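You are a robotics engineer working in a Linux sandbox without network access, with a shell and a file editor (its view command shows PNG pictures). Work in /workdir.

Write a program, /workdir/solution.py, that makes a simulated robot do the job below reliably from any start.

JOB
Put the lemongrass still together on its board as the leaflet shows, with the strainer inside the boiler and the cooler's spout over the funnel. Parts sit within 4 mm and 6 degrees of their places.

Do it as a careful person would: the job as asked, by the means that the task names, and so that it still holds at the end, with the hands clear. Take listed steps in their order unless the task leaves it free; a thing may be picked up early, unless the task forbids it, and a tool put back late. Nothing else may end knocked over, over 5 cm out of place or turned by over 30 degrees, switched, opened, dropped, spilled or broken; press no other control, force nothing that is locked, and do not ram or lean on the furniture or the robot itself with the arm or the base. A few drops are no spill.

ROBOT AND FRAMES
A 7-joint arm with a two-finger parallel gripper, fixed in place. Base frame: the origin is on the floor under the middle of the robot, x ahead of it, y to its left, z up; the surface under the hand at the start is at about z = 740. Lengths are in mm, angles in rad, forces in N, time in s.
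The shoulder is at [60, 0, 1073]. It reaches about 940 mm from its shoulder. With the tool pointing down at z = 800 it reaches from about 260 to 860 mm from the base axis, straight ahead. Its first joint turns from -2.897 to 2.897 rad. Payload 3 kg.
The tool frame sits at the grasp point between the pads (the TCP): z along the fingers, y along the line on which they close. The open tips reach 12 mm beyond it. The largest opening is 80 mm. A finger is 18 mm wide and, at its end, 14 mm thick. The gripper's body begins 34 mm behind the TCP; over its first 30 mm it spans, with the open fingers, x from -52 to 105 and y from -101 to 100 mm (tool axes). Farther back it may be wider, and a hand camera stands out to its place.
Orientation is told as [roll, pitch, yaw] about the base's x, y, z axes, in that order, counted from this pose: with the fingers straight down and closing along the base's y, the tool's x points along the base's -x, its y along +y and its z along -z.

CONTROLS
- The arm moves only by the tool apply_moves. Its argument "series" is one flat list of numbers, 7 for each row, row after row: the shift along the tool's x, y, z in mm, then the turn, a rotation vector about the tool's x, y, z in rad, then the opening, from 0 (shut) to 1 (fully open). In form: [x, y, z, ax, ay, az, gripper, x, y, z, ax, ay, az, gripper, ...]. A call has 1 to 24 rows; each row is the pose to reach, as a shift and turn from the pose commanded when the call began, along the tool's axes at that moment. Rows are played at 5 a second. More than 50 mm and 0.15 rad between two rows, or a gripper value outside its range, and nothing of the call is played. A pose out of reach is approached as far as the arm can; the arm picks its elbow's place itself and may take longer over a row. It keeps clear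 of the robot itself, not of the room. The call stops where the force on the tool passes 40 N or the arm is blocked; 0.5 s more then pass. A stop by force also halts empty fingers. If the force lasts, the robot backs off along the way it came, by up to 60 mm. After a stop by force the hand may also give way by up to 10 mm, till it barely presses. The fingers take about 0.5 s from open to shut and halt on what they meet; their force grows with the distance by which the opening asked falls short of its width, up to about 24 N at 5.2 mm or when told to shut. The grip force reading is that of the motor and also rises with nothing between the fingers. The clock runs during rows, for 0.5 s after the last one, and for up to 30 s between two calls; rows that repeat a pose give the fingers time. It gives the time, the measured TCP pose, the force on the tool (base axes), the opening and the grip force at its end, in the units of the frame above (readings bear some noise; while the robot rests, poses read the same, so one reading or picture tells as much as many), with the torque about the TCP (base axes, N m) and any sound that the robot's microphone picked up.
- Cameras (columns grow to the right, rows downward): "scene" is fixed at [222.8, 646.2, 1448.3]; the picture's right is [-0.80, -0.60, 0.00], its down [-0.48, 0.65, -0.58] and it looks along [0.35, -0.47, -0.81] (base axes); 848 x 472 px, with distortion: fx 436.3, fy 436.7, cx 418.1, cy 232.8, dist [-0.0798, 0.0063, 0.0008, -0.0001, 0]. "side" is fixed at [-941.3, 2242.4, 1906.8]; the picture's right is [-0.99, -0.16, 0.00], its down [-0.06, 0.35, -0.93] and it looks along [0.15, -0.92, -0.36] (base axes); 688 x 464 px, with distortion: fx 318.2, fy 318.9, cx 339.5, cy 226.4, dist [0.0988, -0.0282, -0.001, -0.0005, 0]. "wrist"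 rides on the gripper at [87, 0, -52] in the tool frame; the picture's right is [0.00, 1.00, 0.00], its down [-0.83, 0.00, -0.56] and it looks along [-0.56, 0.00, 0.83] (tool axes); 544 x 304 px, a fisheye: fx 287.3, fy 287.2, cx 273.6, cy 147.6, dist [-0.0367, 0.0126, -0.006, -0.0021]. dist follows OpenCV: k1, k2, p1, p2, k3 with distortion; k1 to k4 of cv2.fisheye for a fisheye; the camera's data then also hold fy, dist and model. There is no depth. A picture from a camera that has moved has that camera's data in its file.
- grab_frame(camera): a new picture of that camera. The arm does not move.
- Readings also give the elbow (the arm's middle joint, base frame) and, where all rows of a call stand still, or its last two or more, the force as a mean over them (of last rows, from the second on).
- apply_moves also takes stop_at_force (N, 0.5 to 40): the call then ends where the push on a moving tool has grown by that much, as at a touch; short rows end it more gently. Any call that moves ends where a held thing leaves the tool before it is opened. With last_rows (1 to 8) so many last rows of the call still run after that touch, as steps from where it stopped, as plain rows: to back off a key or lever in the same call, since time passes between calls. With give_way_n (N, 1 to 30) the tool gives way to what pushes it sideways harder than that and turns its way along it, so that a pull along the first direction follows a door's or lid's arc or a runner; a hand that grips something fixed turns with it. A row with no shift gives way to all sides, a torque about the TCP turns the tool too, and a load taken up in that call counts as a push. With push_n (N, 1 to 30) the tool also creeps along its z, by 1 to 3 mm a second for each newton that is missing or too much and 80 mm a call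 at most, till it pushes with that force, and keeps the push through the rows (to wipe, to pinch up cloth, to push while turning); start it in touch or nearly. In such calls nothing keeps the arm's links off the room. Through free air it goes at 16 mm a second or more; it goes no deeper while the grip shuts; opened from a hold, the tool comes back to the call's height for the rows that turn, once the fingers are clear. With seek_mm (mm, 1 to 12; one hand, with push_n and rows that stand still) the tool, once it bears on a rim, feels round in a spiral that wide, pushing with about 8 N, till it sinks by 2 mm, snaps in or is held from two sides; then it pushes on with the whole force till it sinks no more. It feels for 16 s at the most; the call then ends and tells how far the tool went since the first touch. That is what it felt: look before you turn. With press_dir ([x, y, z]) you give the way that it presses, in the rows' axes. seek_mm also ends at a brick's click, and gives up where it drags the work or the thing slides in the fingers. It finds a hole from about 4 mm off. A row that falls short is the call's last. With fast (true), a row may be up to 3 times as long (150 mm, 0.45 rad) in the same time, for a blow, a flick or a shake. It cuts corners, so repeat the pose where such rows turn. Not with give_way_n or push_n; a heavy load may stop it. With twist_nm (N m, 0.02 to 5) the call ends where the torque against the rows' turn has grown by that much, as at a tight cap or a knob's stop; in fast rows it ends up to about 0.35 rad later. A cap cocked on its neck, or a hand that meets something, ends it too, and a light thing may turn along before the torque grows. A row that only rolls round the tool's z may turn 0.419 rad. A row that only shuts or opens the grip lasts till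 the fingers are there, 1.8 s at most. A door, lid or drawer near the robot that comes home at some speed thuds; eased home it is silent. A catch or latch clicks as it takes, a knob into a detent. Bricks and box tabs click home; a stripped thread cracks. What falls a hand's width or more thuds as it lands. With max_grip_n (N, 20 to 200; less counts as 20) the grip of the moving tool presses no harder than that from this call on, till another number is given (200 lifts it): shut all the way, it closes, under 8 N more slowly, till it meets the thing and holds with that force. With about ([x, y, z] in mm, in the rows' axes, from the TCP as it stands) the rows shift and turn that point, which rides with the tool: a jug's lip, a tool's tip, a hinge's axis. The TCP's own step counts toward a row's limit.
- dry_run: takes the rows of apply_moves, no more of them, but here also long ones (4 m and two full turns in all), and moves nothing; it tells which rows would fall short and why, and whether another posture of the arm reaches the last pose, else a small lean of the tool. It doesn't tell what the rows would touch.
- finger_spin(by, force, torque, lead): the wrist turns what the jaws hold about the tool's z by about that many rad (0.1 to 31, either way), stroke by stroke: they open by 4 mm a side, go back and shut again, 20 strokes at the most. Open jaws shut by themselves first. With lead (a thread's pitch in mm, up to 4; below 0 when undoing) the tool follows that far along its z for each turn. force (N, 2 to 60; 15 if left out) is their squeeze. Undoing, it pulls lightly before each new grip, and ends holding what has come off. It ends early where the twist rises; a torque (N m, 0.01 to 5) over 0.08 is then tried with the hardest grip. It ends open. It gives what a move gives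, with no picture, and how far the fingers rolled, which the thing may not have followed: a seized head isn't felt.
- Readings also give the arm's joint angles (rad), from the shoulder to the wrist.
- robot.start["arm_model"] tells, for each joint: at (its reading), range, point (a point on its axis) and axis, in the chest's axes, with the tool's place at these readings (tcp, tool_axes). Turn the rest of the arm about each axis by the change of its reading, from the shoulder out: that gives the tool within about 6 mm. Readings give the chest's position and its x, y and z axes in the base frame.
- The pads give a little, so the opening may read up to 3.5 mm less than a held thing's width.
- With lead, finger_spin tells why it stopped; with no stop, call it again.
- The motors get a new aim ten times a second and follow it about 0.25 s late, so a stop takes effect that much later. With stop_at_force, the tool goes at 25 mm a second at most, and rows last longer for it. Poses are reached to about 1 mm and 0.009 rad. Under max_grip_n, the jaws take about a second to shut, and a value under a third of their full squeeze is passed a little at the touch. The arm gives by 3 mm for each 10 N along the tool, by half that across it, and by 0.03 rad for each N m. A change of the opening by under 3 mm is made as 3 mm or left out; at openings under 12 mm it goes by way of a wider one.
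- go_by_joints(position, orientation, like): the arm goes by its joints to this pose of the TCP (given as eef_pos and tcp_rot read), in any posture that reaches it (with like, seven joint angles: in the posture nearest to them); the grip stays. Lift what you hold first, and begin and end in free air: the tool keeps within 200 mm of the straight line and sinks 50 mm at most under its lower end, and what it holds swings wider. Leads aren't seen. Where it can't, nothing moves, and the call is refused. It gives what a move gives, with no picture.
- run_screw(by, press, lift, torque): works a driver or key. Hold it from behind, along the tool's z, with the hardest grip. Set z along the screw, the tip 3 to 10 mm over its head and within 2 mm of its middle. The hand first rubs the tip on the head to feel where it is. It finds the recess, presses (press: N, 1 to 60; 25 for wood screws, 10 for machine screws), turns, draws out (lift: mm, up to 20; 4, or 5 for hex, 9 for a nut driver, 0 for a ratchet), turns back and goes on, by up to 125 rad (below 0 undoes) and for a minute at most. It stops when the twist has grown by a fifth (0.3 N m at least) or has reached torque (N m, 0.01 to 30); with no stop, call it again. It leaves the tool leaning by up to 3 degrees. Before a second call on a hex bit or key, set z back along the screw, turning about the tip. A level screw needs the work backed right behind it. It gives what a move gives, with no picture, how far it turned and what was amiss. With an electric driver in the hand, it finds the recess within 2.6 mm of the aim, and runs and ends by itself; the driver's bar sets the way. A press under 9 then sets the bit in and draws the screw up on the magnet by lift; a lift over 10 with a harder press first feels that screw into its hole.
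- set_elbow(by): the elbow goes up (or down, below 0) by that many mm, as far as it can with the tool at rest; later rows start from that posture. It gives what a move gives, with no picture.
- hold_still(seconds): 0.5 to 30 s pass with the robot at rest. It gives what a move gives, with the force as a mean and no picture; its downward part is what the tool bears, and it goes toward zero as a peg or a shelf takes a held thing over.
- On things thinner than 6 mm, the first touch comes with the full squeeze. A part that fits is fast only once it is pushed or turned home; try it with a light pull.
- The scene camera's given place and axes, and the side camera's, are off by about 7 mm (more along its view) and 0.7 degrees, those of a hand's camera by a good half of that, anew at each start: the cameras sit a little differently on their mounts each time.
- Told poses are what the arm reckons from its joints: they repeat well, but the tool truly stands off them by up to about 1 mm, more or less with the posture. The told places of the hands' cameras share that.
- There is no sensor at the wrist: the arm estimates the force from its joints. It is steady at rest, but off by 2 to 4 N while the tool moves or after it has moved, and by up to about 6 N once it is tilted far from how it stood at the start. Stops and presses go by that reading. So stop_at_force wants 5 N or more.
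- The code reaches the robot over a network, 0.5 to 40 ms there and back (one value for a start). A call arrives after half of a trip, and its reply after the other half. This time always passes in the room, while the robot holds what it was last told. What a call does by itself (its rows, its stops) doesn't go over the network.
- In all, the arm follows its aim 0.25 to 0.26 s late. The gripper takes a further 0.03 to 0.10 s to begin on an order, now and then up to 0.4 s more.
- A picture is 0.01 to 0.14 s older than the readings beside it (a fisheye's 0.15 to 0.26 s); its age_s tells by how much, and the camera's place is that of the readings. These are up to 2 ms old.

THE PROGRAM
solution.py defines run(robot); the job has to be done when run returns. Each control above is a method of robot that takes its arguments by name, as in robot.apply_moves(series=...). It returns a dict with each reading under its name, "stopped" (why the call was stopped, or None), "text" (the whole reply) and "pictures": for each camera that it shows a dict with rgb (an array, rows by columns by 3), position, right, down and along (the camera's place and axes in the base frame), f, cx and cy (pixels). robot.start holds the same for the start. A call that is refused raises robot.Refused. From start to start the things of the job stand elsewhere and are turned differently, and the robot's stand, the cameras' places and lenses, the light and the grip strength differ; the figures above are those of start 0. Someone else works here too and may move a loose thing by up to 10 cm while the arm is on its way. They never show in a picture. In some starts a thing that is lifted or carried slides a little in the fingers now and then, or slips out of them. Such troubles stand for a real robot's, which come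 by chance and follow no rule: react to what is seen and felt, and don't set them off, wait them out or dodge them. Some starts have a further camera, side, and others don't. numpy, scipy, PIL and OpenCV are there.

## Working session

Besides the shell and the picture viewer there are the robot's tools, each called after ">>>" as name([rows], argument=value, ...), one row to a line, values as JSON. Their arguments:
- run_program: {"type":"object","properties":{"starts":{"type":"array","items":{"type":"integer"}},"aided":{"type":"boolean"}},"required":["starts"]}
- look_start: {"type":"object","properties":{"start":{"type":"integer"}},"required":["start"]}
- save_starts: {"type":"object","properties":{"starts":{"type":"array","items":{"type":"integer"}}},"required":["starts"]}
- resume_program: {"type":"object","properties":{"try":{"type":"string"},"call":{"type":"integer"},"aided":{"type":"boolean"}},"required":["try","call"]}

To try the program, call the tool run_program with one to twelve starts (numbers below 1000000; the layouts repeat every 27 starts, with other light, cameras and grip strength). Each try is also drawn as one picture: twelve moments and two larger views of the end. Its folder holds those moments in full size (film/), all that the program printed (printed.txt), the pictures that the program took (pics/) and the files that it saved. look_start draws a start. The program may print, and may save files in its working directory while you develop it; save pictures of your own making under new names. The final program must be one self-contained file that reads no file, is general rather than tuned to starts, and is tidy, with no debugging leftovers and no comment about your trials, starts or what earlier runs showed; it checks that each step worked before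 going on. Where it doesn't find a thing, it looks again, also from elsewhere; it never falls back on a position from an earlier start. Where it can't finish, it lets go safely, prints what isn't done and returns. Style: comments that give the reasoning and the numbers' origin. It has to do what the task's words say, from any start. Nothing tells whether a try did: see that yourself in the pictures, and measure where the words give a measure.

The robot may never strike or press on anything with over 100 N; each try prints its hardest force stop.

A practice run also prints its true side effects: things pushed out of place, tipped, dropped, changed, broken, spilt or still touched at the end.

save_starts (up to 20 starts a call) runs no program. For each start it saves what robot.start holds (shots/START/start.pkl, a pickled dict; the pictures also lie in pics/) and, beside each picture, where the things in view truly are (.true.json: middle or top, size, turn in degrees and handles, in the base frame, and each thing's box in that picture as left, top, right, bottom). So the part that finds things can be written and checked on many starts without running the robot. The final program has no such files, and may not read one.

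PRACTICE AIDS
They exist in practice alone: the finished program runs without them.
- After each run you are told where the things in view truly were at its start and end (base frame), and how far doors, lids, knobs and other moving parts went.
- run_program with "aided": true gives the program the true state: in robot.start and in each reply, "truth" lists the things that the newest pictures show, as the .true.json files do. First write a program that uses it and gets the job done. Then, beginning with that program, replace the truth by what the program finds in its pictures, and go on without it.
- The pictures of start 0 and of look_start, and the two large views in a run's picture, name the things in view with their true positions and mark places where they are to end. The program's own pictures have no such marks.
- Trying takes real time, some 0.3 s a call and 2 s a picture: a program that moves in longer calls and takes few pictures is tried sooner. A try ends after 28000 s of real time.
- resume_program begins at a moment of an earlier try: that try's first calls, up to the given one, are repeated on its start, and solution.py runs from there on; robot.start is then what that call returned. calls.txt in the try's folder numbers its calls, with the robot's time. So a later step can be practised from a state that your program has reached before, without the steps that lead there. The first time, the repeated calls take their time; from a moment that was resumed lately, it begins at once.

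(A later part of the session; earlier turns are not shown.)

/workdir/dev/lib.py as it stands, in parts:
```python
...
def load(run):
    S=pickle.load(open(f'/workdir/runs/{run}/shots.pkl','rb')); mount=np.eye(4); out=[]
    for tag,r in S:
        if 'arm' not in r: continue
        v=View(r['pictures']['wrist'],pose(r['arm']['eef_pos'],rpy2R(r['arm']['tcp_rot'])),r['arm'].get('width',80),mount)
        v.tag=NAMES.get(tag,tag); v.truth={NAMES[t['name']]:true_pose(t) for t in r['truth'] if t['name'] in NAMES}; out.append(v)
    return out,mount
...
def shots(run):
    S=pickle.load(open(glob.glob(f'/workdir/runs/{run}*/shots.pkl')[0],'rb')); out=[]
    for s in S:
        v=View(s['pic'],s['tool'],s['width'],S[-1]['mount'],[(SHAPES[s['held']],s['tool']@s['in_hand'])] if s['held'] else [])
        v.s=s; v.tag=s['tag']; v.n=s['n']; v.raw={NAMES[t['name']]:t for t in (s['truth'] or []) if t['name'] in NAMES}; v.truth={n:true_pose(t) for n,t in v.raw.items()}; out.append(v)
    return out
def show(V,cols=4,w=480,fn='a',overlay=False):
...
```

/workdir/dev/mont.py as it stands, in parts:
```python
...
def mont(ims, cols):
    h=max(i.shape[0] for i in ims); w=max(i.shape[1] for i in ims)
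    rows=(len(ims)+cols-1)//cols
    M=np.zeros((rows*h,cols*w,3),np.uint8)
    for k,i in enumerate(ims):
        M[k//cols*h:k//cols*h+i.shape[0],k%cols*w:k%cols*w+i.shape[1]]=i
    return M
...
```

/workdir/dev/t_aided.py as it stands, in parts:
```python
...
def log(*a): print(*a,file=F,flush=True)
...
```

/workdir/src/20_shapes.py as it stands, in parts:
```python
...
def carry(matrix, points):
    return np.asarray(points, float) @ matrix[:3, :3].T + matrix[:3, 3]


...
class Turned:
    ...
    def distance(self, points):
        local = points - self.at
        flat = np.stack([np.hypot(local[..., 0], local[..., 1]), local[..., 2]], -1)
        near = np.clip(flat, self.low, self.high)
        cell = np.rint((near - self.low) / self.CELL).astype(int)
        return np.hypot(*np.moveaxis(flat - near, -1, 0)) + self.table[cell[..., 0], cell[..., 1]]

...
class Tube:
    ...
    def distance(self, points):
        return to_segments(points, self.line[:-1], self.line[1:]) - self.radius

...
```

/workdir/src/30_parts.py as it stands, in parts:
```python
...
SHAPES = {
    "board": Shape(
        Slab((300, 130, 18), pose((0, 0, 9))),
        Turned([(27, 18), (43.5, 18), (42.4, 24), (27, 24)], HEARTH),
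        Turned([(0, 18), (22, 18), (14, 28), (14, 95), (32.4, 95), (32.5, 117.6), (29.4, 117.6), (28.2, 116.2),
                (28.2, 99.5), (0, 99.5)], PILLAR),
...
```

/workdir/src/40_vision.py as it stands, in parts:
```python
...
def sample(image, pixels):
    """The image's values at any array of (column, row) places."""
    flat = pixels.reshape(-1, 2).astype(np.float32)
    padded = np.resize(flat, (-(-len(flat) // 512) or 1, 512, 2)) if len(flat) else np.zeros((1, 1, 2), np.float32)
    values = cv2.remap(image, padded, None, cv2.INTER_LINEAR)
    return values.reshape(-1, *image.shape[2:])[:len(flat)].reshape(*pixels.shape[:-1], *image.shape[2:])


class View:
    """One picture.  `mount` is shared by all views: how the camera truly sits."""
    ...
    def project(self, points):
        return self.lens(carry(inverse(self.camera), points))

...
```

```bash
cd /workdir && cat src/60_plan.py src/70_scene.py src/80_job.py
```

```text
# ----------------------------------------------------------------------------
# Choosing grips and ways.
# ----------------------------------------------------------------------------

SPINS = pose(axes=about(2, np.radians(np.arange(0, 360, 15))))
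STANDOFF = 80.0  # from this far back the camera looks straight at what the fingers will take
LIFT = 45.0      # draws a stem out of the drilled block with room to spare


@functools.cache
def grips(name):
    """Ways to hold a part: the tool's poses in the part's frame, the widths, and how awkward they are."""
    found = []
    for rank, (height, width, aside) in enumerate(PARTS[name].holds):
        for pitch in np.radians(np.arange(-50, 51, 10)):
            # A leaning finger's corner reaches lower than its end does upright.
            raised = FINGER[0][0] * (np.cos(pitch) - 1) + FINGER[0][1] * abs(np.sin(pitch))
            across = name == "pipe" and rank == 0  # the pipe's tube is taken across, but may be leant over
            for roll in np.radians(np.arange(-40, 41, 10) if across else [0]):
                for spin in SPINS[::12] if across else SPINS:
                    for y in {aside, -aside}:
                        grip = spin @ pose((0, y, height + raised), tool_axes(roll, pitch, 0))
                        if name == "pipe" and not across:
                            grip = shifted(grip, (SOCKET, 0, 0))
                        found.append((grip, width, 4 * abs(pitch) + 6 * abs(roll) + 2 * rank))
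    return tuple(np.array(column) for column in zip(*found))


def opening_for(width):
    return width + 18  # 9 mm a side: more than a first look is ever off


def backed(tools, distance):
    return tools @ pose((0, 0, -distance))


def strain(tools, width, rise, own, others):
    """How badly each tool pose suits for taking or leaving a part; infinite where it won't do.

    The hand comes and goes along its own axis when empty, and straight up or down by `rise` when loaded.
    """
    cost = np.zeros(len(tools))
    stations = [(tools, own), (backed(tools, STANDOFF / 2), own), (backed(tools, STANDOFF), own),
                (shifted(tools, UP * rise / 2), []), (shifted(tools, UP * rise), [])]
    for station, _ in stations:
        spare = posture(station).spare
        cost = np.maximum(cost, np.where(spare < 0, np.inf, 2 * np.exp(-spare / 0.15)))
    tight = np.zeros(len(tools))
    for station, part in stations:
        alive = np.flatnonzero(np.isfinite(cost))
        if not len(alive):
            break
        fingers = finger_balls(opening_for(width))
        body, tips = arm_gaps(station[alive], others), riding_gaps(station[alive], fingers, others)
        itself = riding_gaps(station[alive], np.vstack([fingers, HAND_BALLS]), part)
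        tight[alive] = np.maximum(tight[alive], 6 * np.exp(-body / 10) + 3 * np.exp(-tips / 4))
        cost[alive[(body < 3) | (tips < 1) | (itself < 0.5)]] = np.inf
    return cost + tight


def best_goal(name, grip, width, goals, others):
    """Of a stack of poses for a part, the one that suits a grip best, and its cost."""
    cost = strain(goals @ grip, width, PARTS[name].rise, [], others)
    return goals[cost.argmin()], cost.min()


def best_grip(name, place, goals, others, later=None):
    """The grip and width that suit best both for taking a part and for leaving it at a goal; or None."""
    tools, widths, cost = grips(name)
    cost = cost.copy()
    for width in set(widths):
        cost[widths == width] += strain(place @ tools[widths == width], width, LIFT, [(SHAPES[name], place)], others)
    best, least, tried = None, np.inf, {}
    for k in np.argsort(cost):
        if cost[k] >= least:
            break
        # Where any spin will do for a goal, grips that differ only by their spin fare alike there.
        kind = (widths[k], *np.round(tools[k][2], 3), round(tools[k][:3, 1] @ tools[k][:3, 3])) if PARTS[name].round else k
        if kind not in tried:
            tried[kind] = best_goal(name, tools[k], widths[k], goals, later or others)[1]
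        if cost[k] + tried[kind] < least:
            best, least = (tools[k], widths[k]), cost[k] + tried[kind]
    return best


def route(start, end, riders, things):
    """Legs of a way between two poses that keeps the arm and what rides with it clear; or None.

    Out of a tight spot it goes up and towards the robot, and comes no nearer to things than it was.
    """
    def room(path):
        return np.minimum(arm_gaps(path, things), riding_gaps(path, riders, things))

    def exits(tool):
        need = min(room(tool[None])[0] - 3, ROOM)
        inward = unit((SHOULDER - tool[:3, 3]) * [1, 1, 0])
        found = []
        for rise in (0, 40, 80, 130, 190, 260):
            for pull in (0, 70, 160):
                out = shifted(tool, rise * UP + pull * inward)
                if not rise + pull or posture(out[None]).spare[0] >= 0:
                    found.append((np.hypot(rise, pull), out))
        return found, functools.cache(lambda k: room(straight(tool, found[k][1], 12)).min() >= need
                                      and room(found[k][1][None])[0] >= ROOM)

    (outs, out_clear), (ins, in_clear) = exits(start), exits(end)
    for _, a, b in sorted((outs[a][0] + ins[b][0], a, b) for a in range(len(outs)) for b in range(len(ins))):
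        if out_clear(a) and in_clear(b):
            middle = swung(outs[a][1], ins[b][1])
            if posture(middle).spare.min() > -0.05 and room(middle).min() >= ROOM - 5:
                legs = [straight(start, outs[a][1]), middle, straight(ins[b][1], end)]
                return [leg for leg in legs if max(apart(leg[0], leg[-1])) > 1e-3]
    return None

# ----------------------------------------------------------------------------
# What is where: looking, and moving about among things.
# ----------------------------------------------------------------------------

CAMERA_AT, CAMERA_ALONG = np.array([87.0, 0, -52]), unit(np.array([-0.56, 0, 0.83]))  # in the tool's frame
SEEN = 0.3  # share of an outline that lies on edges: a thing that is there gives more, a wrong place less


class Trouble(Exception):
    """A step did not work as planned."""


class Scene:
    def __init__(self, robot):
        self.robot, self.arm = robot, Arm(robot)
        self.mount = np.eye(4)
        self.at = {}                    # poses of all things but the one in the hand
        self.held, self.in_hand = None, None

    def things(self, *without):
        return [(SHAPES[name], place) for name, place in self.at.items() if name not in without]

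    def look(self):
        picture = self.robot.grab_frame(camera="wrist")["pictures"]["wrist"]
        load = [(SHAPES[self.held], self.arm.tool @ self.in_hand)] if self.held else []
        return View(picture, self.arm.tool, self.arm.width, self.mount, load)

    def riders(self):
        """The fingers and what they hold, as balls in the tool's frame."""
        if not self.held:
            return finger_balls(self.arm.opening)
        skin = carry(self.in_hand, SHAPES[self.held].skin[::3])
        return np.vstack([finger_balls(self.arm.width), np.column_stack([skin, np.zeros(len(skin))])])

    def travel(self, tool):
        legs = route(self.arm.tool, tool, self.riders(), self.things())
        if legs is None:
            raise Trouble("there is no clear way for the arm")
        for leg in legs:
            if not self.arm.follow(leg):
                raise Trouble(f"the arm stopped short ({self.arm.stopped})")

    def viewpoints(self, target, distance, subject=None):
        """Tool poses with room, from which the camera looks at a point unhindered."""
        pitch, yaw = (a.ravel() for a in np.meshgrid(np.radians([0, 15, -15, 30]), np.radians(np.arange(0, 360, 20))))
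        axes = tool_axes(0 * pitch, pitch, yaw)
        tools = pose(target - axes @ (distance * CAMERA_ALONG + CAMERA_AT), axes)
        tools = tools[posture(tools).spare > 0.1]
        if not len(tools):
            return tools
        things = self.things()
        tools = tools[np.minimum(arm_gaps(tools, things), riding_gaps(tools, self.riders(), things)) > ROOM]
        eyes = (tools @ pose(CAMERA_AT))[:, :3, 3]
        return tools[gaps(np.linspace(target + 30 * unit(eyes - target), eyes, 30, axis=1), 0.0,
                          self.things(subject)) > 5] if len(tools) else tools

    def look_around(self, target, distance, count, subject=None):
        """Pictures of a point from places as far apart as can be."""
        for farther in (1, 1.25, 1.6, 2):
            tools = self.viewpoints(target, distance * farther, subject)
            if len(tools) >= 2 * count:
                break
        if not len(tools):
            raise Trouble("there is no place to look from")
        chosen = [np.argmin(apart(tools, self.arm.tool)[1])]
        while len(chosen) < min(count, len(tools)):
            chosen.append(np.argmax(np.min([np.minimum(apart(tools, tools[k])[1], 1.6) for k in chosen], axis=0)
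                                    - 0.05 * apart(tools, tools[chosen[0]])[1]))
        views = []
        for tool in sorted(tools[chosen], key=lambda tool: -posture(tool[None]).roll[0]):
            self.travel(tool)
            views.append(self.look())
        return views

    def locate(self, name, views, span=8.0):
        """Update where a standing thing is; False if it is not near where it was."""
        shape, others = SHAPES[name], self.things(name)
        place, _ = slide(shape, self.at[name], views, span, span / 8, others)
        turning = 0 if name in PARTS and PARTS[name].round else 0.05
        place, score = fit(shape, place, views, [3, 3, 0, 0, 0, turning], others)
        if score > SEEN:
            self.at[name] = place
        self.score = score
        return score > SEEN

    def check_hand(self, view):
        """Update how the held part sits between the fingers, where it can slide and swing in their plane."""
        shape, axes = SHAPES[self.held], view.tool[:3, :3]
        place, _ = slide(shape, view.tool @ self.in_hand, [view], 10, 0.5, axes=axes.T[[0, 2]])
        place, score = fit(shape, place, [view], [2, 0.3, 2, 0.005, 0.05, 0.005], axes=axes)
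        self.score = score
        if score > SEEN:
            self.in_hand = inverse(view.tool) @ place
            view.load = [(shape, place)]
        return score > SEEN

# ----------------------------------------------------------------------------
# The job.
# ----------------------------------------------------------------------------

def seat_of(name, at):
    """Where a part belongs, given where the things under it are."""
    part = PARTS[name]
    if name == "pipe":
        dome, cooler = carry(at["dome"], (0, 0, part.seat[2])), carry(at["cooler"], (0, 0, 87))
        return upright(*(dome + cooler) / 2, np.arctan2(*(cooler - dome)[1::-1]))
    return upright(*carry(at[part.on], part.seat), heading(at["board"]))


def goals_of(name, at):
    return seat_of(name, at) @ (SPINS if PARTS[name].round else SPINS[:1])


class Job(Scene):
    def take(self, name, goals):
        arm = self.arm
        choice = best_grip(name, self.at[name], goals, self.things(name))
        if choice is None:
            raise Trouble(f"the {name} cannot be reached")
        grip, width = choice
        arm.opening = opening_for(width)
        self.travel(backed(self.at[name] @ grip, STANDOFF))
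        views = [self.look()]
        if not self.locate(name, views):
            raise Trouble(f"the {name} is not where it was")
        arm.slide_to(backed(self.at[name] @ grip, STANDOFF / 2))
        if not arm.creep_to(self.at[name] @ grip, 5, 12):
            raise Trouble(f"the fingers met something at the {name}")
        views.append(self.look())
        if not self.locate(name, views, 4):
            raise Trouble(f"the {name} is not where it was")
        arm.slide_to(self.at[name] @ grip)
        arm.set_fingers(0)
        if not width - 5 < arm.width < width + 2:
            raise Trouble(f"the fingers missed the {name}")
        self.held, self.in_hand, self.grip_width = name, inverse(arm.tool) @ self.at.pop(name), width
        if not arm.slide_to(shifted(arm.tool, UP * LIFT), stride=10):
            raise Trouble(f"the {name} could not be lifted")
        self.check_hand(self.look())

    def put(self, name):
        arm, part = self.arm, PARTS[name]
        goal, cost = best_goal(name, inverse(self.in_hand), self.grip_width, goals_of(name, self.at), self.things())
        if not np.isfinite(cost):
            raise Trouble(f"the {name} cannot be put in as it is held")
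        self.travel(shifted(goal, UP * part.rise) @ inverse(self.in_hand))
        view = self.look()
        self.check_hand(view)
        for support in ("dome", "cooler") if name == "pipe" else (part.on,):
            if not self.locate(support, [view], 4) and support == "board":
                self.at["board"] = self.robot.T["board"]
        seat = seat_of(name, self.at)
        goal = pose(seat[:3, 3], goal[:3, :3]) if part.round else seat
        tool = goal @ inverse(self.in_hand)
        arm.slide_to(shifted(tool, UP * (part.rise - 6)))
        if arm.creep_to(shifted(tool, UP * 4), 2.5, 6):
            arm.creep_to(shifted(tool, -UP * 8), 1, 6)
        if arm.width < 1:
            raise Trouble("lost")
        self.short = arm.tool[2, 3] - tool[2, 3]
        self.at[name], self.held = goal, None
        arm.set_fingers(opening_for(self.grip_width))
        arm.slide_to(backed(arm.tool, STANDOFF), stride=12)
        self.locate(name, [self.look()])

    def calibrate(self, views):
        views = views + self.look_around(carry(self.at["board"], (0, 0, 40)), 270, 4, "board")
        sightings = [[SHAPES[name], place, views, self.things(name), [5, 5, 0.3, 0, 0, 0.05 * (name not in PARTS or not PARTS[name].round)]]
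                     for name, place in self.at.items() if name in PARTS or name == "board"]
        for _ in range(2):
            calibrate(sightings, self.mount)
        self.at.update(zip([name for name in self.at if name in PARTS or name == "board"], [s[1] for s in sightings]))
```

```bash
cd /workdir && cat dev/t_aided.py dev/lib.py dev/mosaic.py dev/layouts.py dev/build.sh dev/mont.py; ls runs shots | head -120; ls viz | tail -30
```

```text
import pickle, time, traceback
NAMES={'still board':'board','spirit lamp':'lamp','black pot stand':'stand','copper boiler':'boiler','lemongrass strainer':'strainer','copper dome':'dome','amber bottle':'bottle','small funnel':'funnel','copper cooler':'cooler','copper pipe':'pipe','thermometer':'thermometer','drilled block':'block','leaflet':'leaflet'}
def true_pose(t):
    n=NAMES[t['name']]; y=np.radians(t['yaw']); P=upright(*t['centre'][:2],t['foot_top_z'][0],y)
    if n=='cooler': P=P@pose((-24,0,0))
    return P
F=open('log.txt','w')
def log(*a): print(*a,file=F,flush=True)
class Spy:
    def __init__(s,r): s.r=r; s.start=r.start; s.Refused=r.Refused; s.T={}; s.raw={}; s.note(r.start); s.shots=[]; s.n=0; s.last=r.start
    def note(s,rep):
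        for t in rep.get('truth',[]):
            if t['name'] in NAMES: s.T[NAMES[t['name']]]=true_pose(t); s.raw[NAMES[t['name']]]=t
    def grab_frame(s,**k):
        rep=s.r.grab_frame(**k); s.n+=1; s.note(rep); j=s.job
        s.shots.append(dict(pic=rep['pictures']['wrist'],truth=rep.get('truth'),tool=j.arm.tool,width=j.arm.width,held=j.held,in_hand=j.in_hand,at=dict(j.at),mount=j.mount.copy(),n=s.n,tag=s.tag)); return rep
    def apply_moves(s,**k):
        rep=s.r.apply_moves(**k); s.n+=1; s.last=rep
        extra=[l for l in rep['text'].split('\n') if not l.startswith(('t:','eef_pos','tcp_rot','contact_force','moment','width','grasp_force','joint','elbow','chest','mean'))]
        if rep['stopped'] or any(extra): log('      call',s.n,'t',rep['t'],'|'.join(extra).replace('the force on the tool changed by as much as was asked; the commanded pose now lies on the row\'s line, as far along as the tool got','force')[:160],'F',rep['contact_force'],'w',rep['width'])
        return rep
def f1(v): return '('+' '.join('%.1f'%x for x in v)+')'
class Dev(Job):
    def locate(s,name,views,span=8.0):
        was=s.at[name]; ok=super().locate(name,views,span); T=s.robot.T.get(name)
        log('   locate',name,ok,'%.2f'%s.score,'moved',f1((s.at[name]-was)[:3,3]),'err',f1((s.at[name]-T)[:3,3]),'' if name in PARTS and PARTS[name].round else 'yaw %.1f'%np.degrees(wrap(heading(s.at[name])-heading(T))),'tilt',s.robot.raw[name]['tilt']); return ok
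    def check_hand(s,view):
        was=s.in_hand; ok=super().check_hand(view); T=s.robot.T.get(s.held)
        log('   hand',ok,'%.2f'%s.score,'slid',f1((s.in_hand-was)[:3,3]),f1(np.degrees(Rotation.from_matrix(s.in_hand[:3,:3]@was[:3,:3].T).as_rotvec())),'err',f1((view.tool@s.in_hand-T)[:3,3]),'tilt',s.robot.raw[s.held]['tilt'],'w',s.arm.width); return ok
def run(robot):
    spy=Spy(robot); job=spy.job=Dev(spy); arm=job.arm; spy.tag='survey'
    try:
        arm.slide_to(pose((*arm.tool[:2,3],1130),arm.tool[:3,:3])); views=[]
        for r,z,pitch,azs in ((400,1130,0.2,(75,45,15,-15,-45)),(640,1100,0.3,(-35,-5,25,55,85))):
            for az in np.radians(azs):
                arm.follow(swung(arm.tool,pose((60+r*np.cos(az),r*np.sin(az),z),tool_axes(0,pitch,az)))); views.append(job.look())
        job.at=dict(spy.T); spy.tag='cal'; job.calibrate(views)
        log('mount',f1(job.mount[:3,3]),f1(np.degrees(Rotation.from_matrix(job.mount[:3,:3]).as_rotvec())),' '.join(n[:4]+f1((job.at[n]-spy.T[n])[:3,3]) for n in job.at))
        done=set()
        for name in PARTS:
            log(name,'call',spy.n); spy.tag=name
            if name not in('lamp','stand','bottle','cooler') and (PARTS[name].on not in done or name=='pipe' and 'cooler' not in done): continue
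            for attempt in range(3):
                try:
                    job.take(name,goals_of(name,job.at)); log('   lean %.0f'%np.degrees(np.arccos(-arm.tool[2,2])),'t',spy.last['t']); job.put(name); log('   short %.1f'%job.short,'rel',f1(carry(inverse(spy.T['board']),spy.T[name][:3,3])),spy.raw[name]['tilt']); done.add(name); break
                except Trouble as e:
                    log('   TROUBLE',e,'tool',f1(arm.tool[:3,3]))
                    if job.held and arm.width>1: raise
                    if job.held: job.held=None
                    if 'reached' in str(e): break
                    arm.slide_to(backed(arm.tool,60)); arm.set_fingers(80); job.look(); t=spy.raw[name]
                    log('   now',t['centre'],t['foot_top_z'],t['tilt'])
                    job.at.update({n:p for n,p in spy.T.items() if apart(p,job.at.get(n,np.eye(4)))[0]>8})
                    if t['tilt']>10:
                        spy.tag='fallen '+name; job.look_around(np.array(t['centre']),260,3,name); t=spy.raw[name]; log('   now',t['centre'],t['foot_top_z'],t['tilt']); break
        print(len(done))
    except Exception: log(traceback.format_exc()); print('crash')
    pickle.dump(spy.shots,open('shots.pkl','wb'))
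import glob, pickle, sys, os
for f in sorted(glob.glob('/workdir/src/*.py')):
    exec(compile(open(f).read(),f,'exec'))
sys.path.insert(0,'/workdir/dev')
from mont import mont
from base import rpy2R
NAMES={'still board':'board','spirit lamp':'lamp','black pot stand':'stand','copper boiler':'boiler','lemongrass strainer':'strainer','copper dome':'dome','amber bottle':'bottle','small funnel':'funnel','copper cooler':'cooler','copper pipe':'pipe','thermometer':'thermometer','drilled block':'block','leaflet':'leaflet'}
def true_pose(t):
    n=NAMES[t['name']]; y=np.radians(t['yaw']); P=upright(*t['centre'][:2],t['foot_top_z'][0],y)
    if n=='cooler': P=P@pose((-24,0,0))
    return P
def load(run):
    S=pickle.load(open(f'/workdir/runs/{run}/shots.pkl','rb')); mount=np.eye(4); out=[]
    for tag,r in S:
        if 'arm' not in r: continue
        v=View(r['pictures']['wrist'],pose(r['arm']['eef_pos'],rpy2R(r['arm']['tcp_rot'])),r['arm'].get('width',80),mount)
        v.tag=NAMES.get(tag,tag); v.truth={NAMES[t['name']]:true_pose(t) for t in r['truth'] if t['name'] in NAMES}; out.append(v)
    return out,mount
def draw(v,items,sc=4,crop=None,pad=12,size=None):
    px=[v.outline(s,p,o,2.5)[1:] for s,p,o in items]
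    allp=np.vstack([p for p,n in px]+[np.zeros((0,2))])
    H,W=v.rgb.shape[:2]
    if crop is None and len(allp): crop=[max(0,int(allp[:,0].min()-pad)),max(0,int(allp[:,1].min()-pad)),min(W,int(allp[:,0].max()+pad)),min(H,int(allp[:,1].max()+pad))]
    if crop is None: crop=[0,0,W,H]
    if size: sc=size/max(crop[2]-crop[0],crop[3]-crop[1])
    im=(v.rgb*(0.6+0.4*v.free[...,None]))[crop[1]:crop[3],crop[0]:crop[2],::-1].astype(np.uint8)
    im=cv2.resize(im,None,fx=sc,fy=sc,interpolation=cv2.INTER_CUBIC)
    for p,n in px:
        if not len(p): continue
        gap,cl=v.edge_near(p,n,1.5)
        for q,g,c in zip(p,gap,cl):
            cv2.circle(im,tuple(np.rint(((q-crop[:2]+0.5)*sc-0.5)*8).astype(int)),8,(0,255,0) if c>0.3 and abs(g)<0.6 else (255,0,255),-1,cv2.LINE_AA,3)
    return np.ascontiguousarray(im[::-1,::-1])
def shots(run):
    S=pickle.load(open(glob.glob(f'/workdir/runs/{run}*/shots.pkl')[0],'rb')); out=[]
    for s in S:
        v=View(s['pic'],s['tool'],s['width'],S[-1]['mount'],[(SHAPES[s['held']],s['tool']@s['in_hand'])] if s['held'] else [])
        v.s=s; v.tag=s['tag']; v.n=s['n']; v.raw={NAMES[t['name']]:t for t in (s['truth'] or []) if t['name'] in NAMES}; v.truth={n:true_pose(t) for n,t in v.raw.items()}; out.append(v)
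    return out
def show(V,cols=4,w=480,fn='a',overlay=False):
    ims=[]
    for v in V:
        if overlay:
            at=dict(v.s['at']); th=[(SHAPES[n],p) for n,p in at.items()]
            im=draw(v,[(s,p,th) for s,p in th+v.load],sc=w/544,crop=[0,0,544,304])
        else: im=np.ascontiguousarray(cv2.resize(v.rgb[::-1,::-1,::-1].astype(np.uint8),(w,int(w*304/544)),interpolation=cv2.INTER_AREA if w<544 else cv2.INTER_CUBIC))
        cv2.putText(im,f'{v.n} {v.tag}',(4,16),0,0.55,(0,0,255),2); ims.append(im)
    cv2.imwrite(f'/workdir/viz/{fn}.jpg',mont(ims,cols))
from lib import *
def surveys():
    for r in sorted(glob.glob('/workdir/runs/009_*')):
        V,m=load(r.split('/')[-1]); yield r.split('/')[-1],V[:10],m
    for r in sorted(glob.glob('/workdir/runs/01[12]_*')):
        V=shots(r.split('/')[-1]); yield r.split('/')[-1],V[:10],V[0].mount
if __name__=='__main__':
    ims=[]
    X,Y=np.meshgrid(np.arange(1250,-250,-4.),np.arange(1200,-700,-4.),indexing='ij'); P=np.stack([X,Y,0*X+740],-1)
    for name,V,m in surveys():
        if name[-2:] not in('27','29','30','33','36','37','t9','18'): continue
        num=0;den=0;rgb=0
        bs=[]
        for v in V:
            sm=cv2.GaussianBlur(v.rgb,(0,0),1.0)+6; b=np.log(sm[...,2]/sm[...,0]); px=v.project(P); f=sample(v.free,px)>0.99
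            bs.append(np.where(f,sample(b,px),np.nan))
        bs=np.array(bs); import warnings; warnings.simplefilter('ignore')
        med=np.nanmedian(bs,0); b0=np.nanmedian(med[med>np.nanpercentile(med,75)]); n=np.isfinite(bs).sum(0)
        im=cv2.applyColorMap(np.clip(np.nan_to_num((med-b0)*128+200,nan=0),0,255).astype(np.uint8),cv2.COLORMAP_TURBO); im[n==0]=0; im[n==1]//=2
        cv2.putText(im,f'{name} {b0:.2f}',(4,16),0,0.55,(255,255,255),2); cv2.circle(im,(300,312),5,(255,255,255),-1); ims.append(im)
    cv2.imwrite('/workdir/viz/a.jpg',mont(ims,4))
from lib import *
import json,time
def layout(s):
    T={}
    for f in glob.glob(f'/workdir/shots/{s}/pics/*.true.json')+glob.glob(f'/workdir/shots/{s+27}/pics/*.true.json'):
        for t in json.load(open(f))['things']:
            if t['name'] in NAMES: T.setdefault(NAMES[t['name']],true_pose(t))
    for run in glob.glob(f'/workdir/runs/*_start{s+27}/shots.pkl'):
        for tag,r in pickle.load(open(run,'rb'))[:10]:
            for t in r['truth']:
                if t['name'] in NAMES: T.setdefault(NAMES[t['name']],true_pose(t))
    return T
def goal(at,n):
    p=PARTS[n]; return upright(*carry(at[p.on] if n!='pipe' else upright(*at['dome'][:3,3],heading(at['board'])),p.seat),heading(at['board']))
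if __name__=='__main__':
  for s in (map(int,sys.argv[1:]) if sys.argv[1:] else range(27)):
    at=layout(s); out=[]; t0=time.time()
    miss=[n for n in SHAPES if n not in at]
    if 'board' not in at: print(s,'no board'); continue
    for n,p in PARTS.items():
        g=goal(at,n); goals=g@SPINS if p.round else g[None]
        if n in at:
            others=[(SHAPES[m],q) for m,q in at.items() if m!=n]
            b=best_grip(n,at[n],goals,others)
            if b is None: out.append(n[:4]+':NONE')
            else:
                grip,w=b; G,c=best_goal(n,grip,w,goals,others)
                pick=at[n]@grip; c0=strain(pick[None],w,LIFT,[],others)[0]
                riders=np.vstack([finger_balls(w),np.c_[carry(inverse(grip),SHAPES[n].skin[::3]),np.zeros(len(SHAPES[n].skin[::3]))]])
                r=route(shifted(pick,UP*LIFT),shifted(G@grip,UP*p.rise),riders,others)
                tl=np.degrees(np.arccos(min(1,-grip[2,2])))
                if tl>21 or c0>2 or c>3.5 or r is None or w!=p.holds[0][1]: out.append(f'{n[:4]}:{tl:.0f}/{c0:.1f}/{c:.1f}'+('' if r else ' NOROUTE')+('*' if w!=p.holds[0][1] else ''))
        at[n]=g
    print(s,'miss',[m[:4] for m in miss],' '.join(out),'%.0fs'%(time.time()-t0))
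#!/bin/bash
# usage: build.sh [extra dev files]  -> solution.py
cd /workdir; cat src/*.py "$@" > solution.py; python3 -c "import ast;ast.parse(open('solution.py').read())" && wc -l solution.py
import cv2, numpy as np, sys, pickle
def mont(ims, cols):
    h=max(i.shape[0] for i in ims); w=max(i.shape[1] for i in ims)
    rows=(len(ims)+cols-1)//cols
    M=np.zeros((rows*h,cols*w,3),np.uint8)
    for k,i in enumerate(ims):
        M[k//cols*h:k//cols*h+i.shape[0],k%cols*w:k%cols*w+i.shape[1]]=i
    return M
if __name__=='__main__':
    for b in range(3):
        ims=[]
        for s in range(b*9,b*9+9):
            d=pickle.load(open(f'shots/{s}/start.pkl','rb'))
            im=d['pictures']['scene']['rgb'][:,:,::-1].copy()
            im=cv2.resize(im,(660,int(660*im.shape[0]/im.shape[1])),interpolation=cv2.INTER_AREA)
            cv2.putText(im,str(s),(5,25),0,1,(0,0,255),2); ims.append(im)
        cv2.imwrite(f'viz/scenes{b}.jpg',mont(ims,3))
runs:
002_start1
004_start26
005_start20
006_start22
007_start20
008_start15
009_start27
009_start28
009_start29
009_start30
009_start31
009_start32
009_start33
009_start34
009_start35
009_start36
009_start37
009_start38
010_start0
011_start3
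012_start11
012_start13
012_start14
012_start16
012_start17
012_start18
012_start7
012_start9

shots:
0
1
10
11
12
13
14
15
16
17
18
19
2
20
21
22
23
24
25
26
27
28
29
3
30
31
32
33
34
35
36
37
38
39
4
5
6
7
8
9
a.jpg
b.jpg
b.png
scenes0.jpg
scenes1.jpg
scenes2.jpg
```

```bash
cd /workdir/dev && python3 -c "
from lib import *
V=shots('012_start7'); show(V[:14],cols=4,w=480)
V=shots('012_start9'); print([(v.n,v.tag) for v in V])
"
```

```text
[(3, 'survey'), (5, 'survey'), (7, 'survey'), (9, 'survey'), (11, 'survey'), (13, 'survey'), (15, 'survey'), (17, 'survey'), (19, 'survey'), (21, 'survey'), (24, 'cal'), (26, 'cal'), (29, 'cal'), (32, 'cal'), (34, 'lamp'), (37, 'lamp'), (41, 'lamp'), (44, 'lamp'), (50, 'lamp'), (53, 'stand'), (56, 'stand'), (60, 'stand'), (65, 'stand'), (71, 'stand'), (74, 'boiler'), (77, 'boiler'), (81, 'boiler'), (85, 'boiler'), (91, 'boiler'), (93, 'strainer'), (96, 'strainer'), (102, 'strainer'), (104, 'strainer'), (107, 'strainer'), (111, 'strainer'), (116, 'strainer'), (122, 'strainer'), (125, 'dome'), (128, 'dome'), (132, 'dome'), (136, 'dome'), (142, 'dome'), (145, 'bottle'), (148, 'bottle'), (152, 'bottle'), (156, 'bottle'), (162, 'bottle'), (167, 'funnel'), (170, 'funnel'), (174, 'funnel'), (179, 'funnel'), (185, 'funnel'), (188, 'cooler'), (191, 'cooler'), (195, 'cooler'), (200, 'cooler'), (203, 'fallen cooler'), (206, 'fallen cooler'), (209, 'fallen cooler')]
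```

View /workdir/viz/a.jpg

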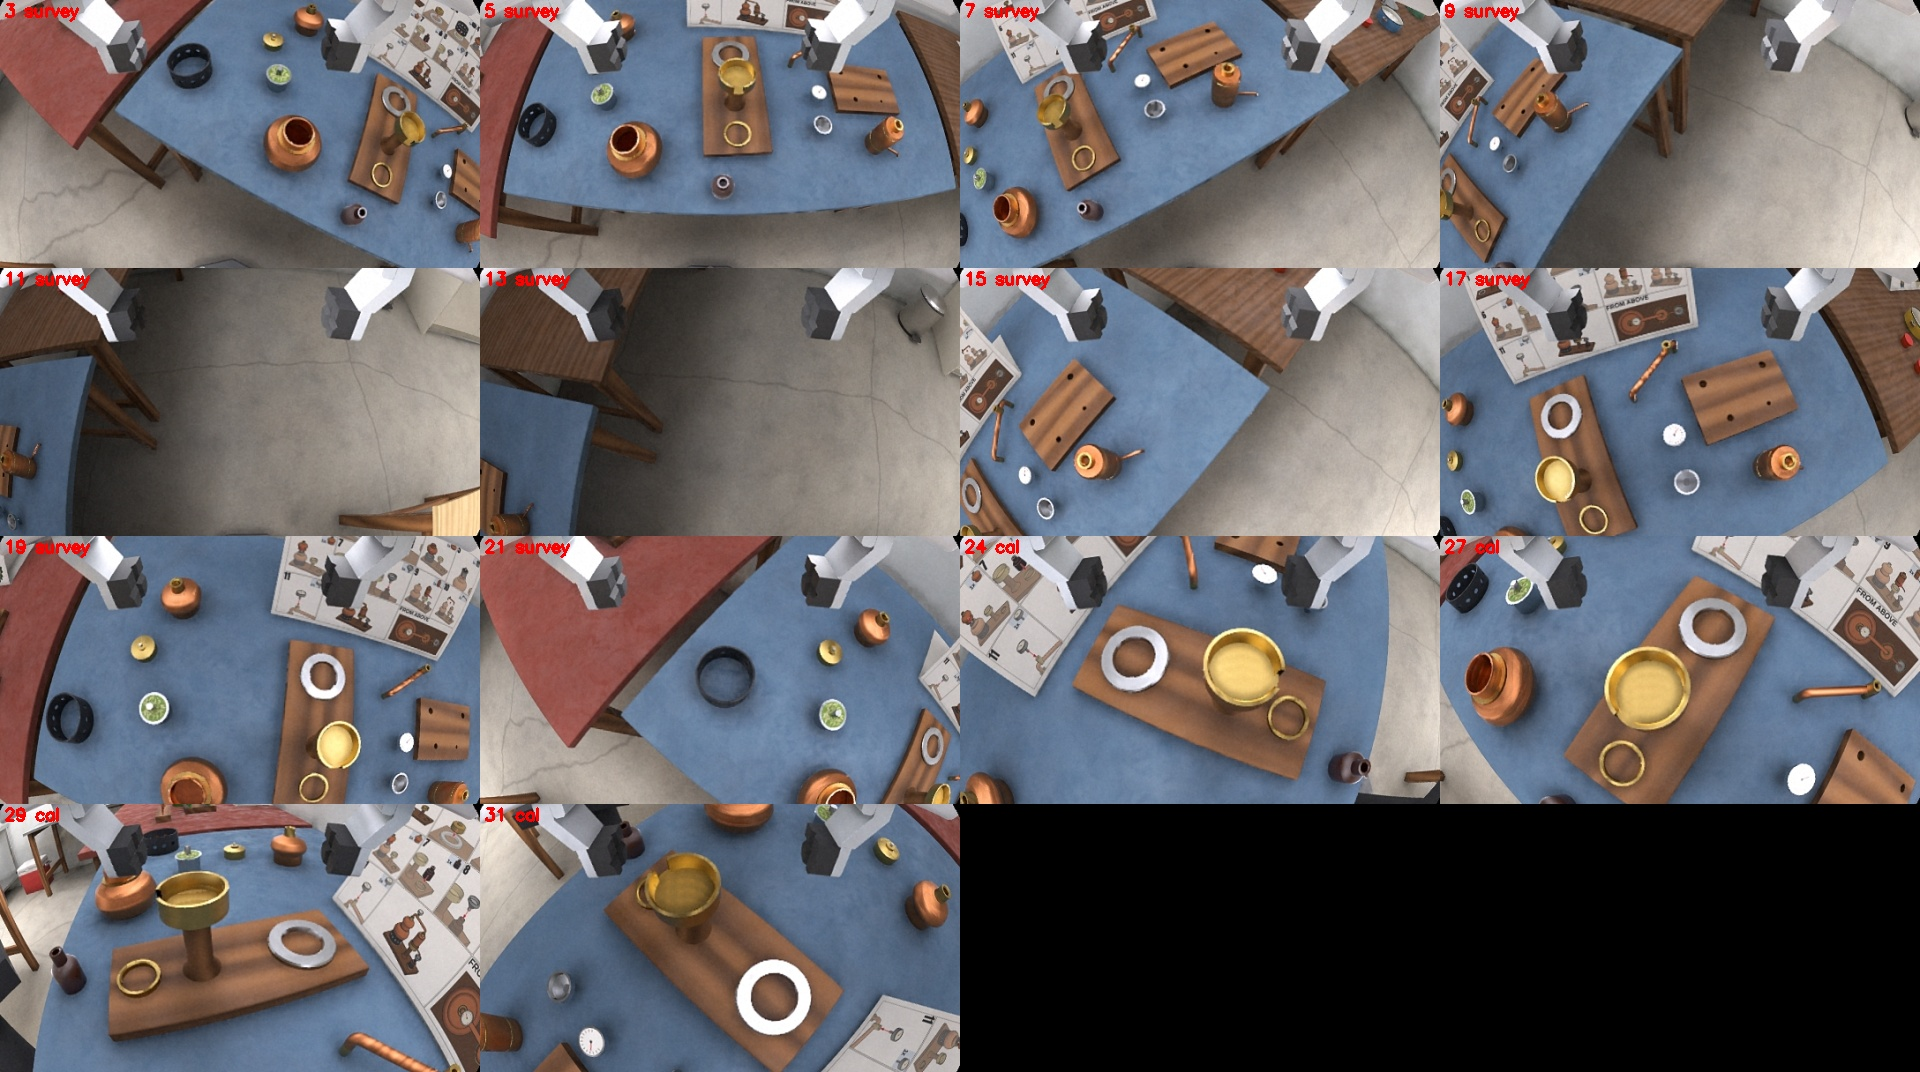

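View /workdir/start0/pics/000_scene.png

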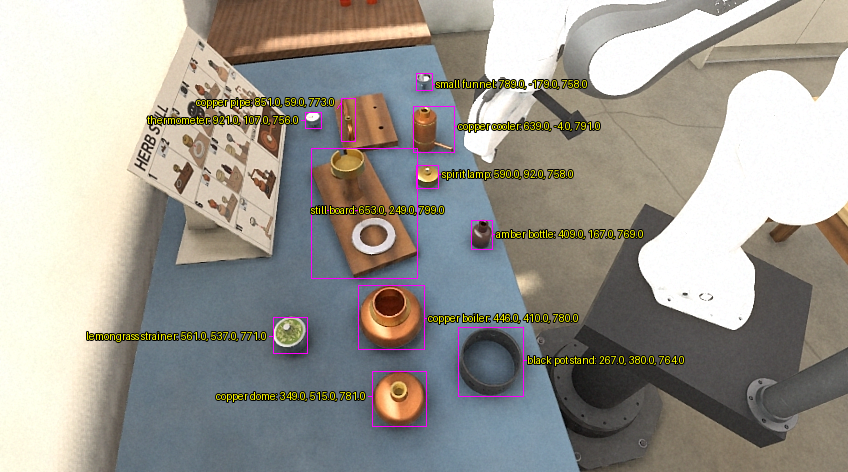

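```bash
cd /workdir/dev && cat > cache_surveys.py <<'E'
from lib import *
from mosaic import surveys
out=[]
for name,V,m in surveys():
    T={}
    for v in V:
        for n,p in v.truth.items(): T.setdefault(n,p)
    pics=[]
    for v in V:
        pics.append(dict(rgb=v.rgb.astype(np.uint8),position=v.told[:3,3],right=v.told[:3,0],down=v.told[:3,1],along=v.told[:3,2],f=v.focal[0],fy=v.focal[1],cx=v.centre[0],cy=v.centre[1],dist=list(v.bend[:-1][::-1]),tool=v.tool))
    out.append((name,pics,T)); print(name,[n for n in SHAPES if n not in T],end='; ')
pickle.dump(out,open('surveys.pkl','wb'))
E
python3 cache_surveys.py; cat >> lib.py <<'E'
def surveys(fn='/workdir/dev/surveys.pkl'):
    for name,pics,T in pickle.load(open(fn,'rb')):
        m=np.eye(4); yield name,[View(p,p['tool'],80,m) for p in pics],T,m
E
cat > colours.py <<'E'
from lib import *
acc=collections.defaultdict(list)
for name,V,T,m in surveys():
    L=[np.log(cv2.GaussianBlur(v.rgb,(0,0),0.8)+8) for v in V]
    F=[np.dstack([l[...,2]-l[...,0],l[...,1]-(l[...,0]+l[...,2])/2,l.mean(-1)]) for l in L]
    al=np.vstack([f[v.free>0][::7] for f,v in zip(F,V)])
    t0=np.median(al[al[:,0]>np.percentile(al[:,0],90)-0.12],0)
    print(name,np.round(t0,2),np.round(np.percentile(al[:,0],[50,70,80,90,99]),2))
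    for v,f in zip(V,F):
        tb=(np.abs(f[...,0]-t0[0])<0.1)&(v.free>0)
        if tb.mean()<0.1: continue
        t=np.median(f[tb],0)
        covered=np.zeros(f.shape[:2],np.uint8); masks={}
        for n,p in T.items():
            px=v.project(carry(p,SHAPES[n].skin)); mk=np.zeros(f.shape[:2],np.uint8); cv2.fillConvexPoly(mk,cv2.convexHull(px.astype(np.int32)),1); masks[n]=mk; covered+=mk
        for n,mk in masks.items():
            mk=cv2.erode(mk,np.ones((7,7),np.uint8))*(v.free>0)*(covered==1)
            if n in('pipe','stand','cooler','board'):
                ys,xs=np.nonzero(mk); 
                P=carry(T[n],SHAPES[n].skin[(SHAPES[n].distance(SHAPES[n].skin)<0.5)]) if n=='stand' else None
                if n=='pipe': P=carry(T[n],[(x,0,36) for x in range(-50,50,3)])
                if n=='cooler': P=carry(T[n],[(x,y,z) for x in(-15,0,15) for y in(-15,0,15) for z in(20,40,60,80)])
                if n=='board': P=carry(T[n],[(x,y,18) for x in range(-140,140,20) for y in(-52,52)])
                if n=='stand': P=carry(T[n],[(46*np.cos(a),46*np.sin(a),24) for a in np.arange(0,6.28,.2)])
                px=v.project(P); ok=sample(v.free,px)>0.99; acc[n].append(sample(f,px[ok])-t)
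            else: acc[n].append((f[mk>0]-t)[::5])
        acc['table'].append((f[(cv2.dilate(covered,np.ones((9,9),np.uint8))==0)&(np.abs(f[...,0]-t[0])<0.25)&(v.free>0)]-t)[::50])
ims=[]
for n,a in acc.items():
    a=np.vstack(a); print(n,len(a),*(np.round(np.percentile(a[:,k],[10,25,50,75,90]),2) for k in range(3)))
    hs=[]
    for k,rg in((1,(-.5,.5)),(2,(-1.8,1.2))):
        H=np.histogram2d(a[:,k],a[:,0],(60,100),(rg,(-2.2,0.3)))[0]; H=np.sqrt(H/H.max())
        im=cv2.applyColorMap((cv2.resize(H,(300,180),interpolation=0)*255).astype(np.uint8),cv2.COLORMAP_INFERNO); cv2.line(im,(264,0),(264,180),(90,90,90)); y=int(-rg[0]/(rg[1]-rg[0])*180); cv2.line(im,(0,y),(300,y),(90,90,90)); hs.append(im)
    im=np.vstack(hs); cv2.putText(im,n,(4,16),0,0.6,(255,255,255),1); ims.append(im)
cv2.imwrite('../viz/a.jpg',mont(ims,5))
E
python3 colours.py
```

```text
009_start27 []; 009_start28 []; 009_start29 []; 009_start30 []; 009_start31 ['leaflet']; 009_start32 []; 009_start33 []; 009_start34 []; 009_start35 []; 009_start36 []; 009_start37 ['leaflet']; 009_start38 []; 011_start3 []; 012_start11 []; 012_start13 []; 012_start14 []; 012_start16 []; 012_start17 []; 012_start18 []; 012_start7 []; 012_start9 []; 009_start27 [0.3  0.04 5.03] [-0.1   0.27  0.3   0.32  0.35]
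009_start28 [0.37 0.02 5.  ] [-0.06  0.33  0.36  0.38  0.41]
009_start29 [0.33 0.04 5.16] [-0.07  0.31  0.33  0.35  0.39]
009_start30 [0.32 0.02 4.85] [-0.14  0.3   0.32  0.33  0.36]
009_start31 [0.31 0.04 4.95] [-0.15  0.25  0.3   0.32  0.36]
009_start32 [0.2  0.04 4.99] [-0.21  0.17  0.2   0.22  0.25]
009_start33 [0.33 0.03 4.87] [-0.14  0.31  0.33  0.34  0.37]
009_start34 [0.28 0.03 4.79] [-0.14  0.24  0.27  0.29  0.32]
009_start35 [0.32 0.02 4.94] [-0.08  0.29  0.31  0.33  0.36]
009_start36 [0.37 0.01 4.9 ] [-0.04  0.34  0.36  0.39  0.41]
009_start37 [0.34 0.02 4.91] [-0.12  0.28  0.34  0.36  0.38]
009_start38 [0.3  0.05 4.79] [-0.13  0.25  0.29  0.32  0.34]
011_start3 [0.57 0.05 4.97] [0.16 0.54 0.57 0.59 0.64]
012_start11 [0.3  0.01 4.82] [-0.16  0.26  0.3   0.31  0.34]
012_start13 [0.22 0.03 4.94] [-0.21  0.17  0.22  0.24  0.27]
012_start14 [0.26 0.03 4.83] [-0.17  0.22  0.26  0.28  0.31]
012_start16 [0.33 0.02 5.03] [-0.09  0.3   0.32  0.35  0.39]
012_start17 [ 0.32 -0.01  4.85] [-0.11  0.31  0.32  0.34  0.36]
012_start18 [0.22 0.05 4.96] [-0.2   0.17  0.21  0.24  0.28]
012_start7 [ 0.39 -0.    4.85] [-0.09  0.37  0.39  0.4   0.43]
012_start9 [0.2  0.01 4.81] [-0.21  0.18  0.2   0.22  0.24]
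board 3842 [-1.01 -0.95 -0.83 -0.73 -0.64] [-0.05 -0.04 -0.03 -0.01  0.01] [-0.31 -0.21 -0.13 -0.05  0.04]
lamp 7363 [-1.02 -0.96 -0.84 -0.6  -0.41] [0.02 0.09 0.15 0.17 0.18] [-0.08  0.12  0.28  0.4   0.5 ]
stand 2458 [-0.24 -0.22 -0.18 -0.14 -0.1 ] [-0.04 -0.03 -0.02 -0.01 -0.01] [-1.23 -1.08 -0.87 -0.55 -0.36]
boiler 51651 [-1.87 -1.32 -1.18 -1.05 -0.82] [-0.09 -0.04 -0.02  0.02  0.09] [-1.35 -0.58 -0.18  0.06  0.23]
strainer 10062 [-0.69 -0.64 -0.53 -0.33 -0.06] [0.   0.02 0.16 0.21 0.25] [-0.47 -0.04  0.15  0.29  0.41]
dome 24206 [-1.27 -1.2  -1.12 -0.94 -0.76] [-0.05 -0.03 -0.01  0.01  0.09] [-0.8  -0.5  -0.11  0.15  0.29]
bottle 7585 [-0.67 -0.57 -0.5  -0.41 -0.34] [-0.14 -0.12 -0.1  -0.07 -0.05] [-1.07 -0.86 -0.59 -0.34 -0.07]
funnel 4664 [-0.35 -0.32 -0.29 -0.26 -0.23] [-0.03 -0.02 -0.02 -0.01 -0.01] [-0.28 -0.14  0.05  0.24  0.41]
cooler 4483 [-1.33 -1.22 -1.1  -0.95 -0.78] [-0.04 -0.02  0.    0.04  0.08] [-0.74 -0.62 -0.37 -0.01  0.24]
pipe 4324 [-1.1  -1.01 -0.89 -0.74 -0.53] [-0.07 -0.05 -0.03 -0.01  0.06] [-0.48 -0.27 -0.07  0.1   0.25]
thermometer 2931 [-0.4  -0.36 -0.32 -0.25 -0.19] [-0.04 -0.03 -0.02 -0.01 -0.  ] [0.17 0.45 0.59 0.66 0.71]
block 115253 [-1.02 -0.97 -0.88 -0.78 -0.71] [-0.05 -0.04 -0.03 -0.01 -0.  ] [-0.32 -0.22 -0.13 -0.04  0.03]
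leaflet 316956 [-0.79 -0.53 -0.42 -0.38 -0.35] [-0.04 -0.02 -0.01 -0.    0.  ] [-0.45  0.    0.3   0.46  0.53]
table 187431 [-0.04 -0.02  0.    0.02  0.03] [-0.01 -0.    0.    0.01  0.01] [-0.16 -0.06  0.01  0.08  0.13]
```

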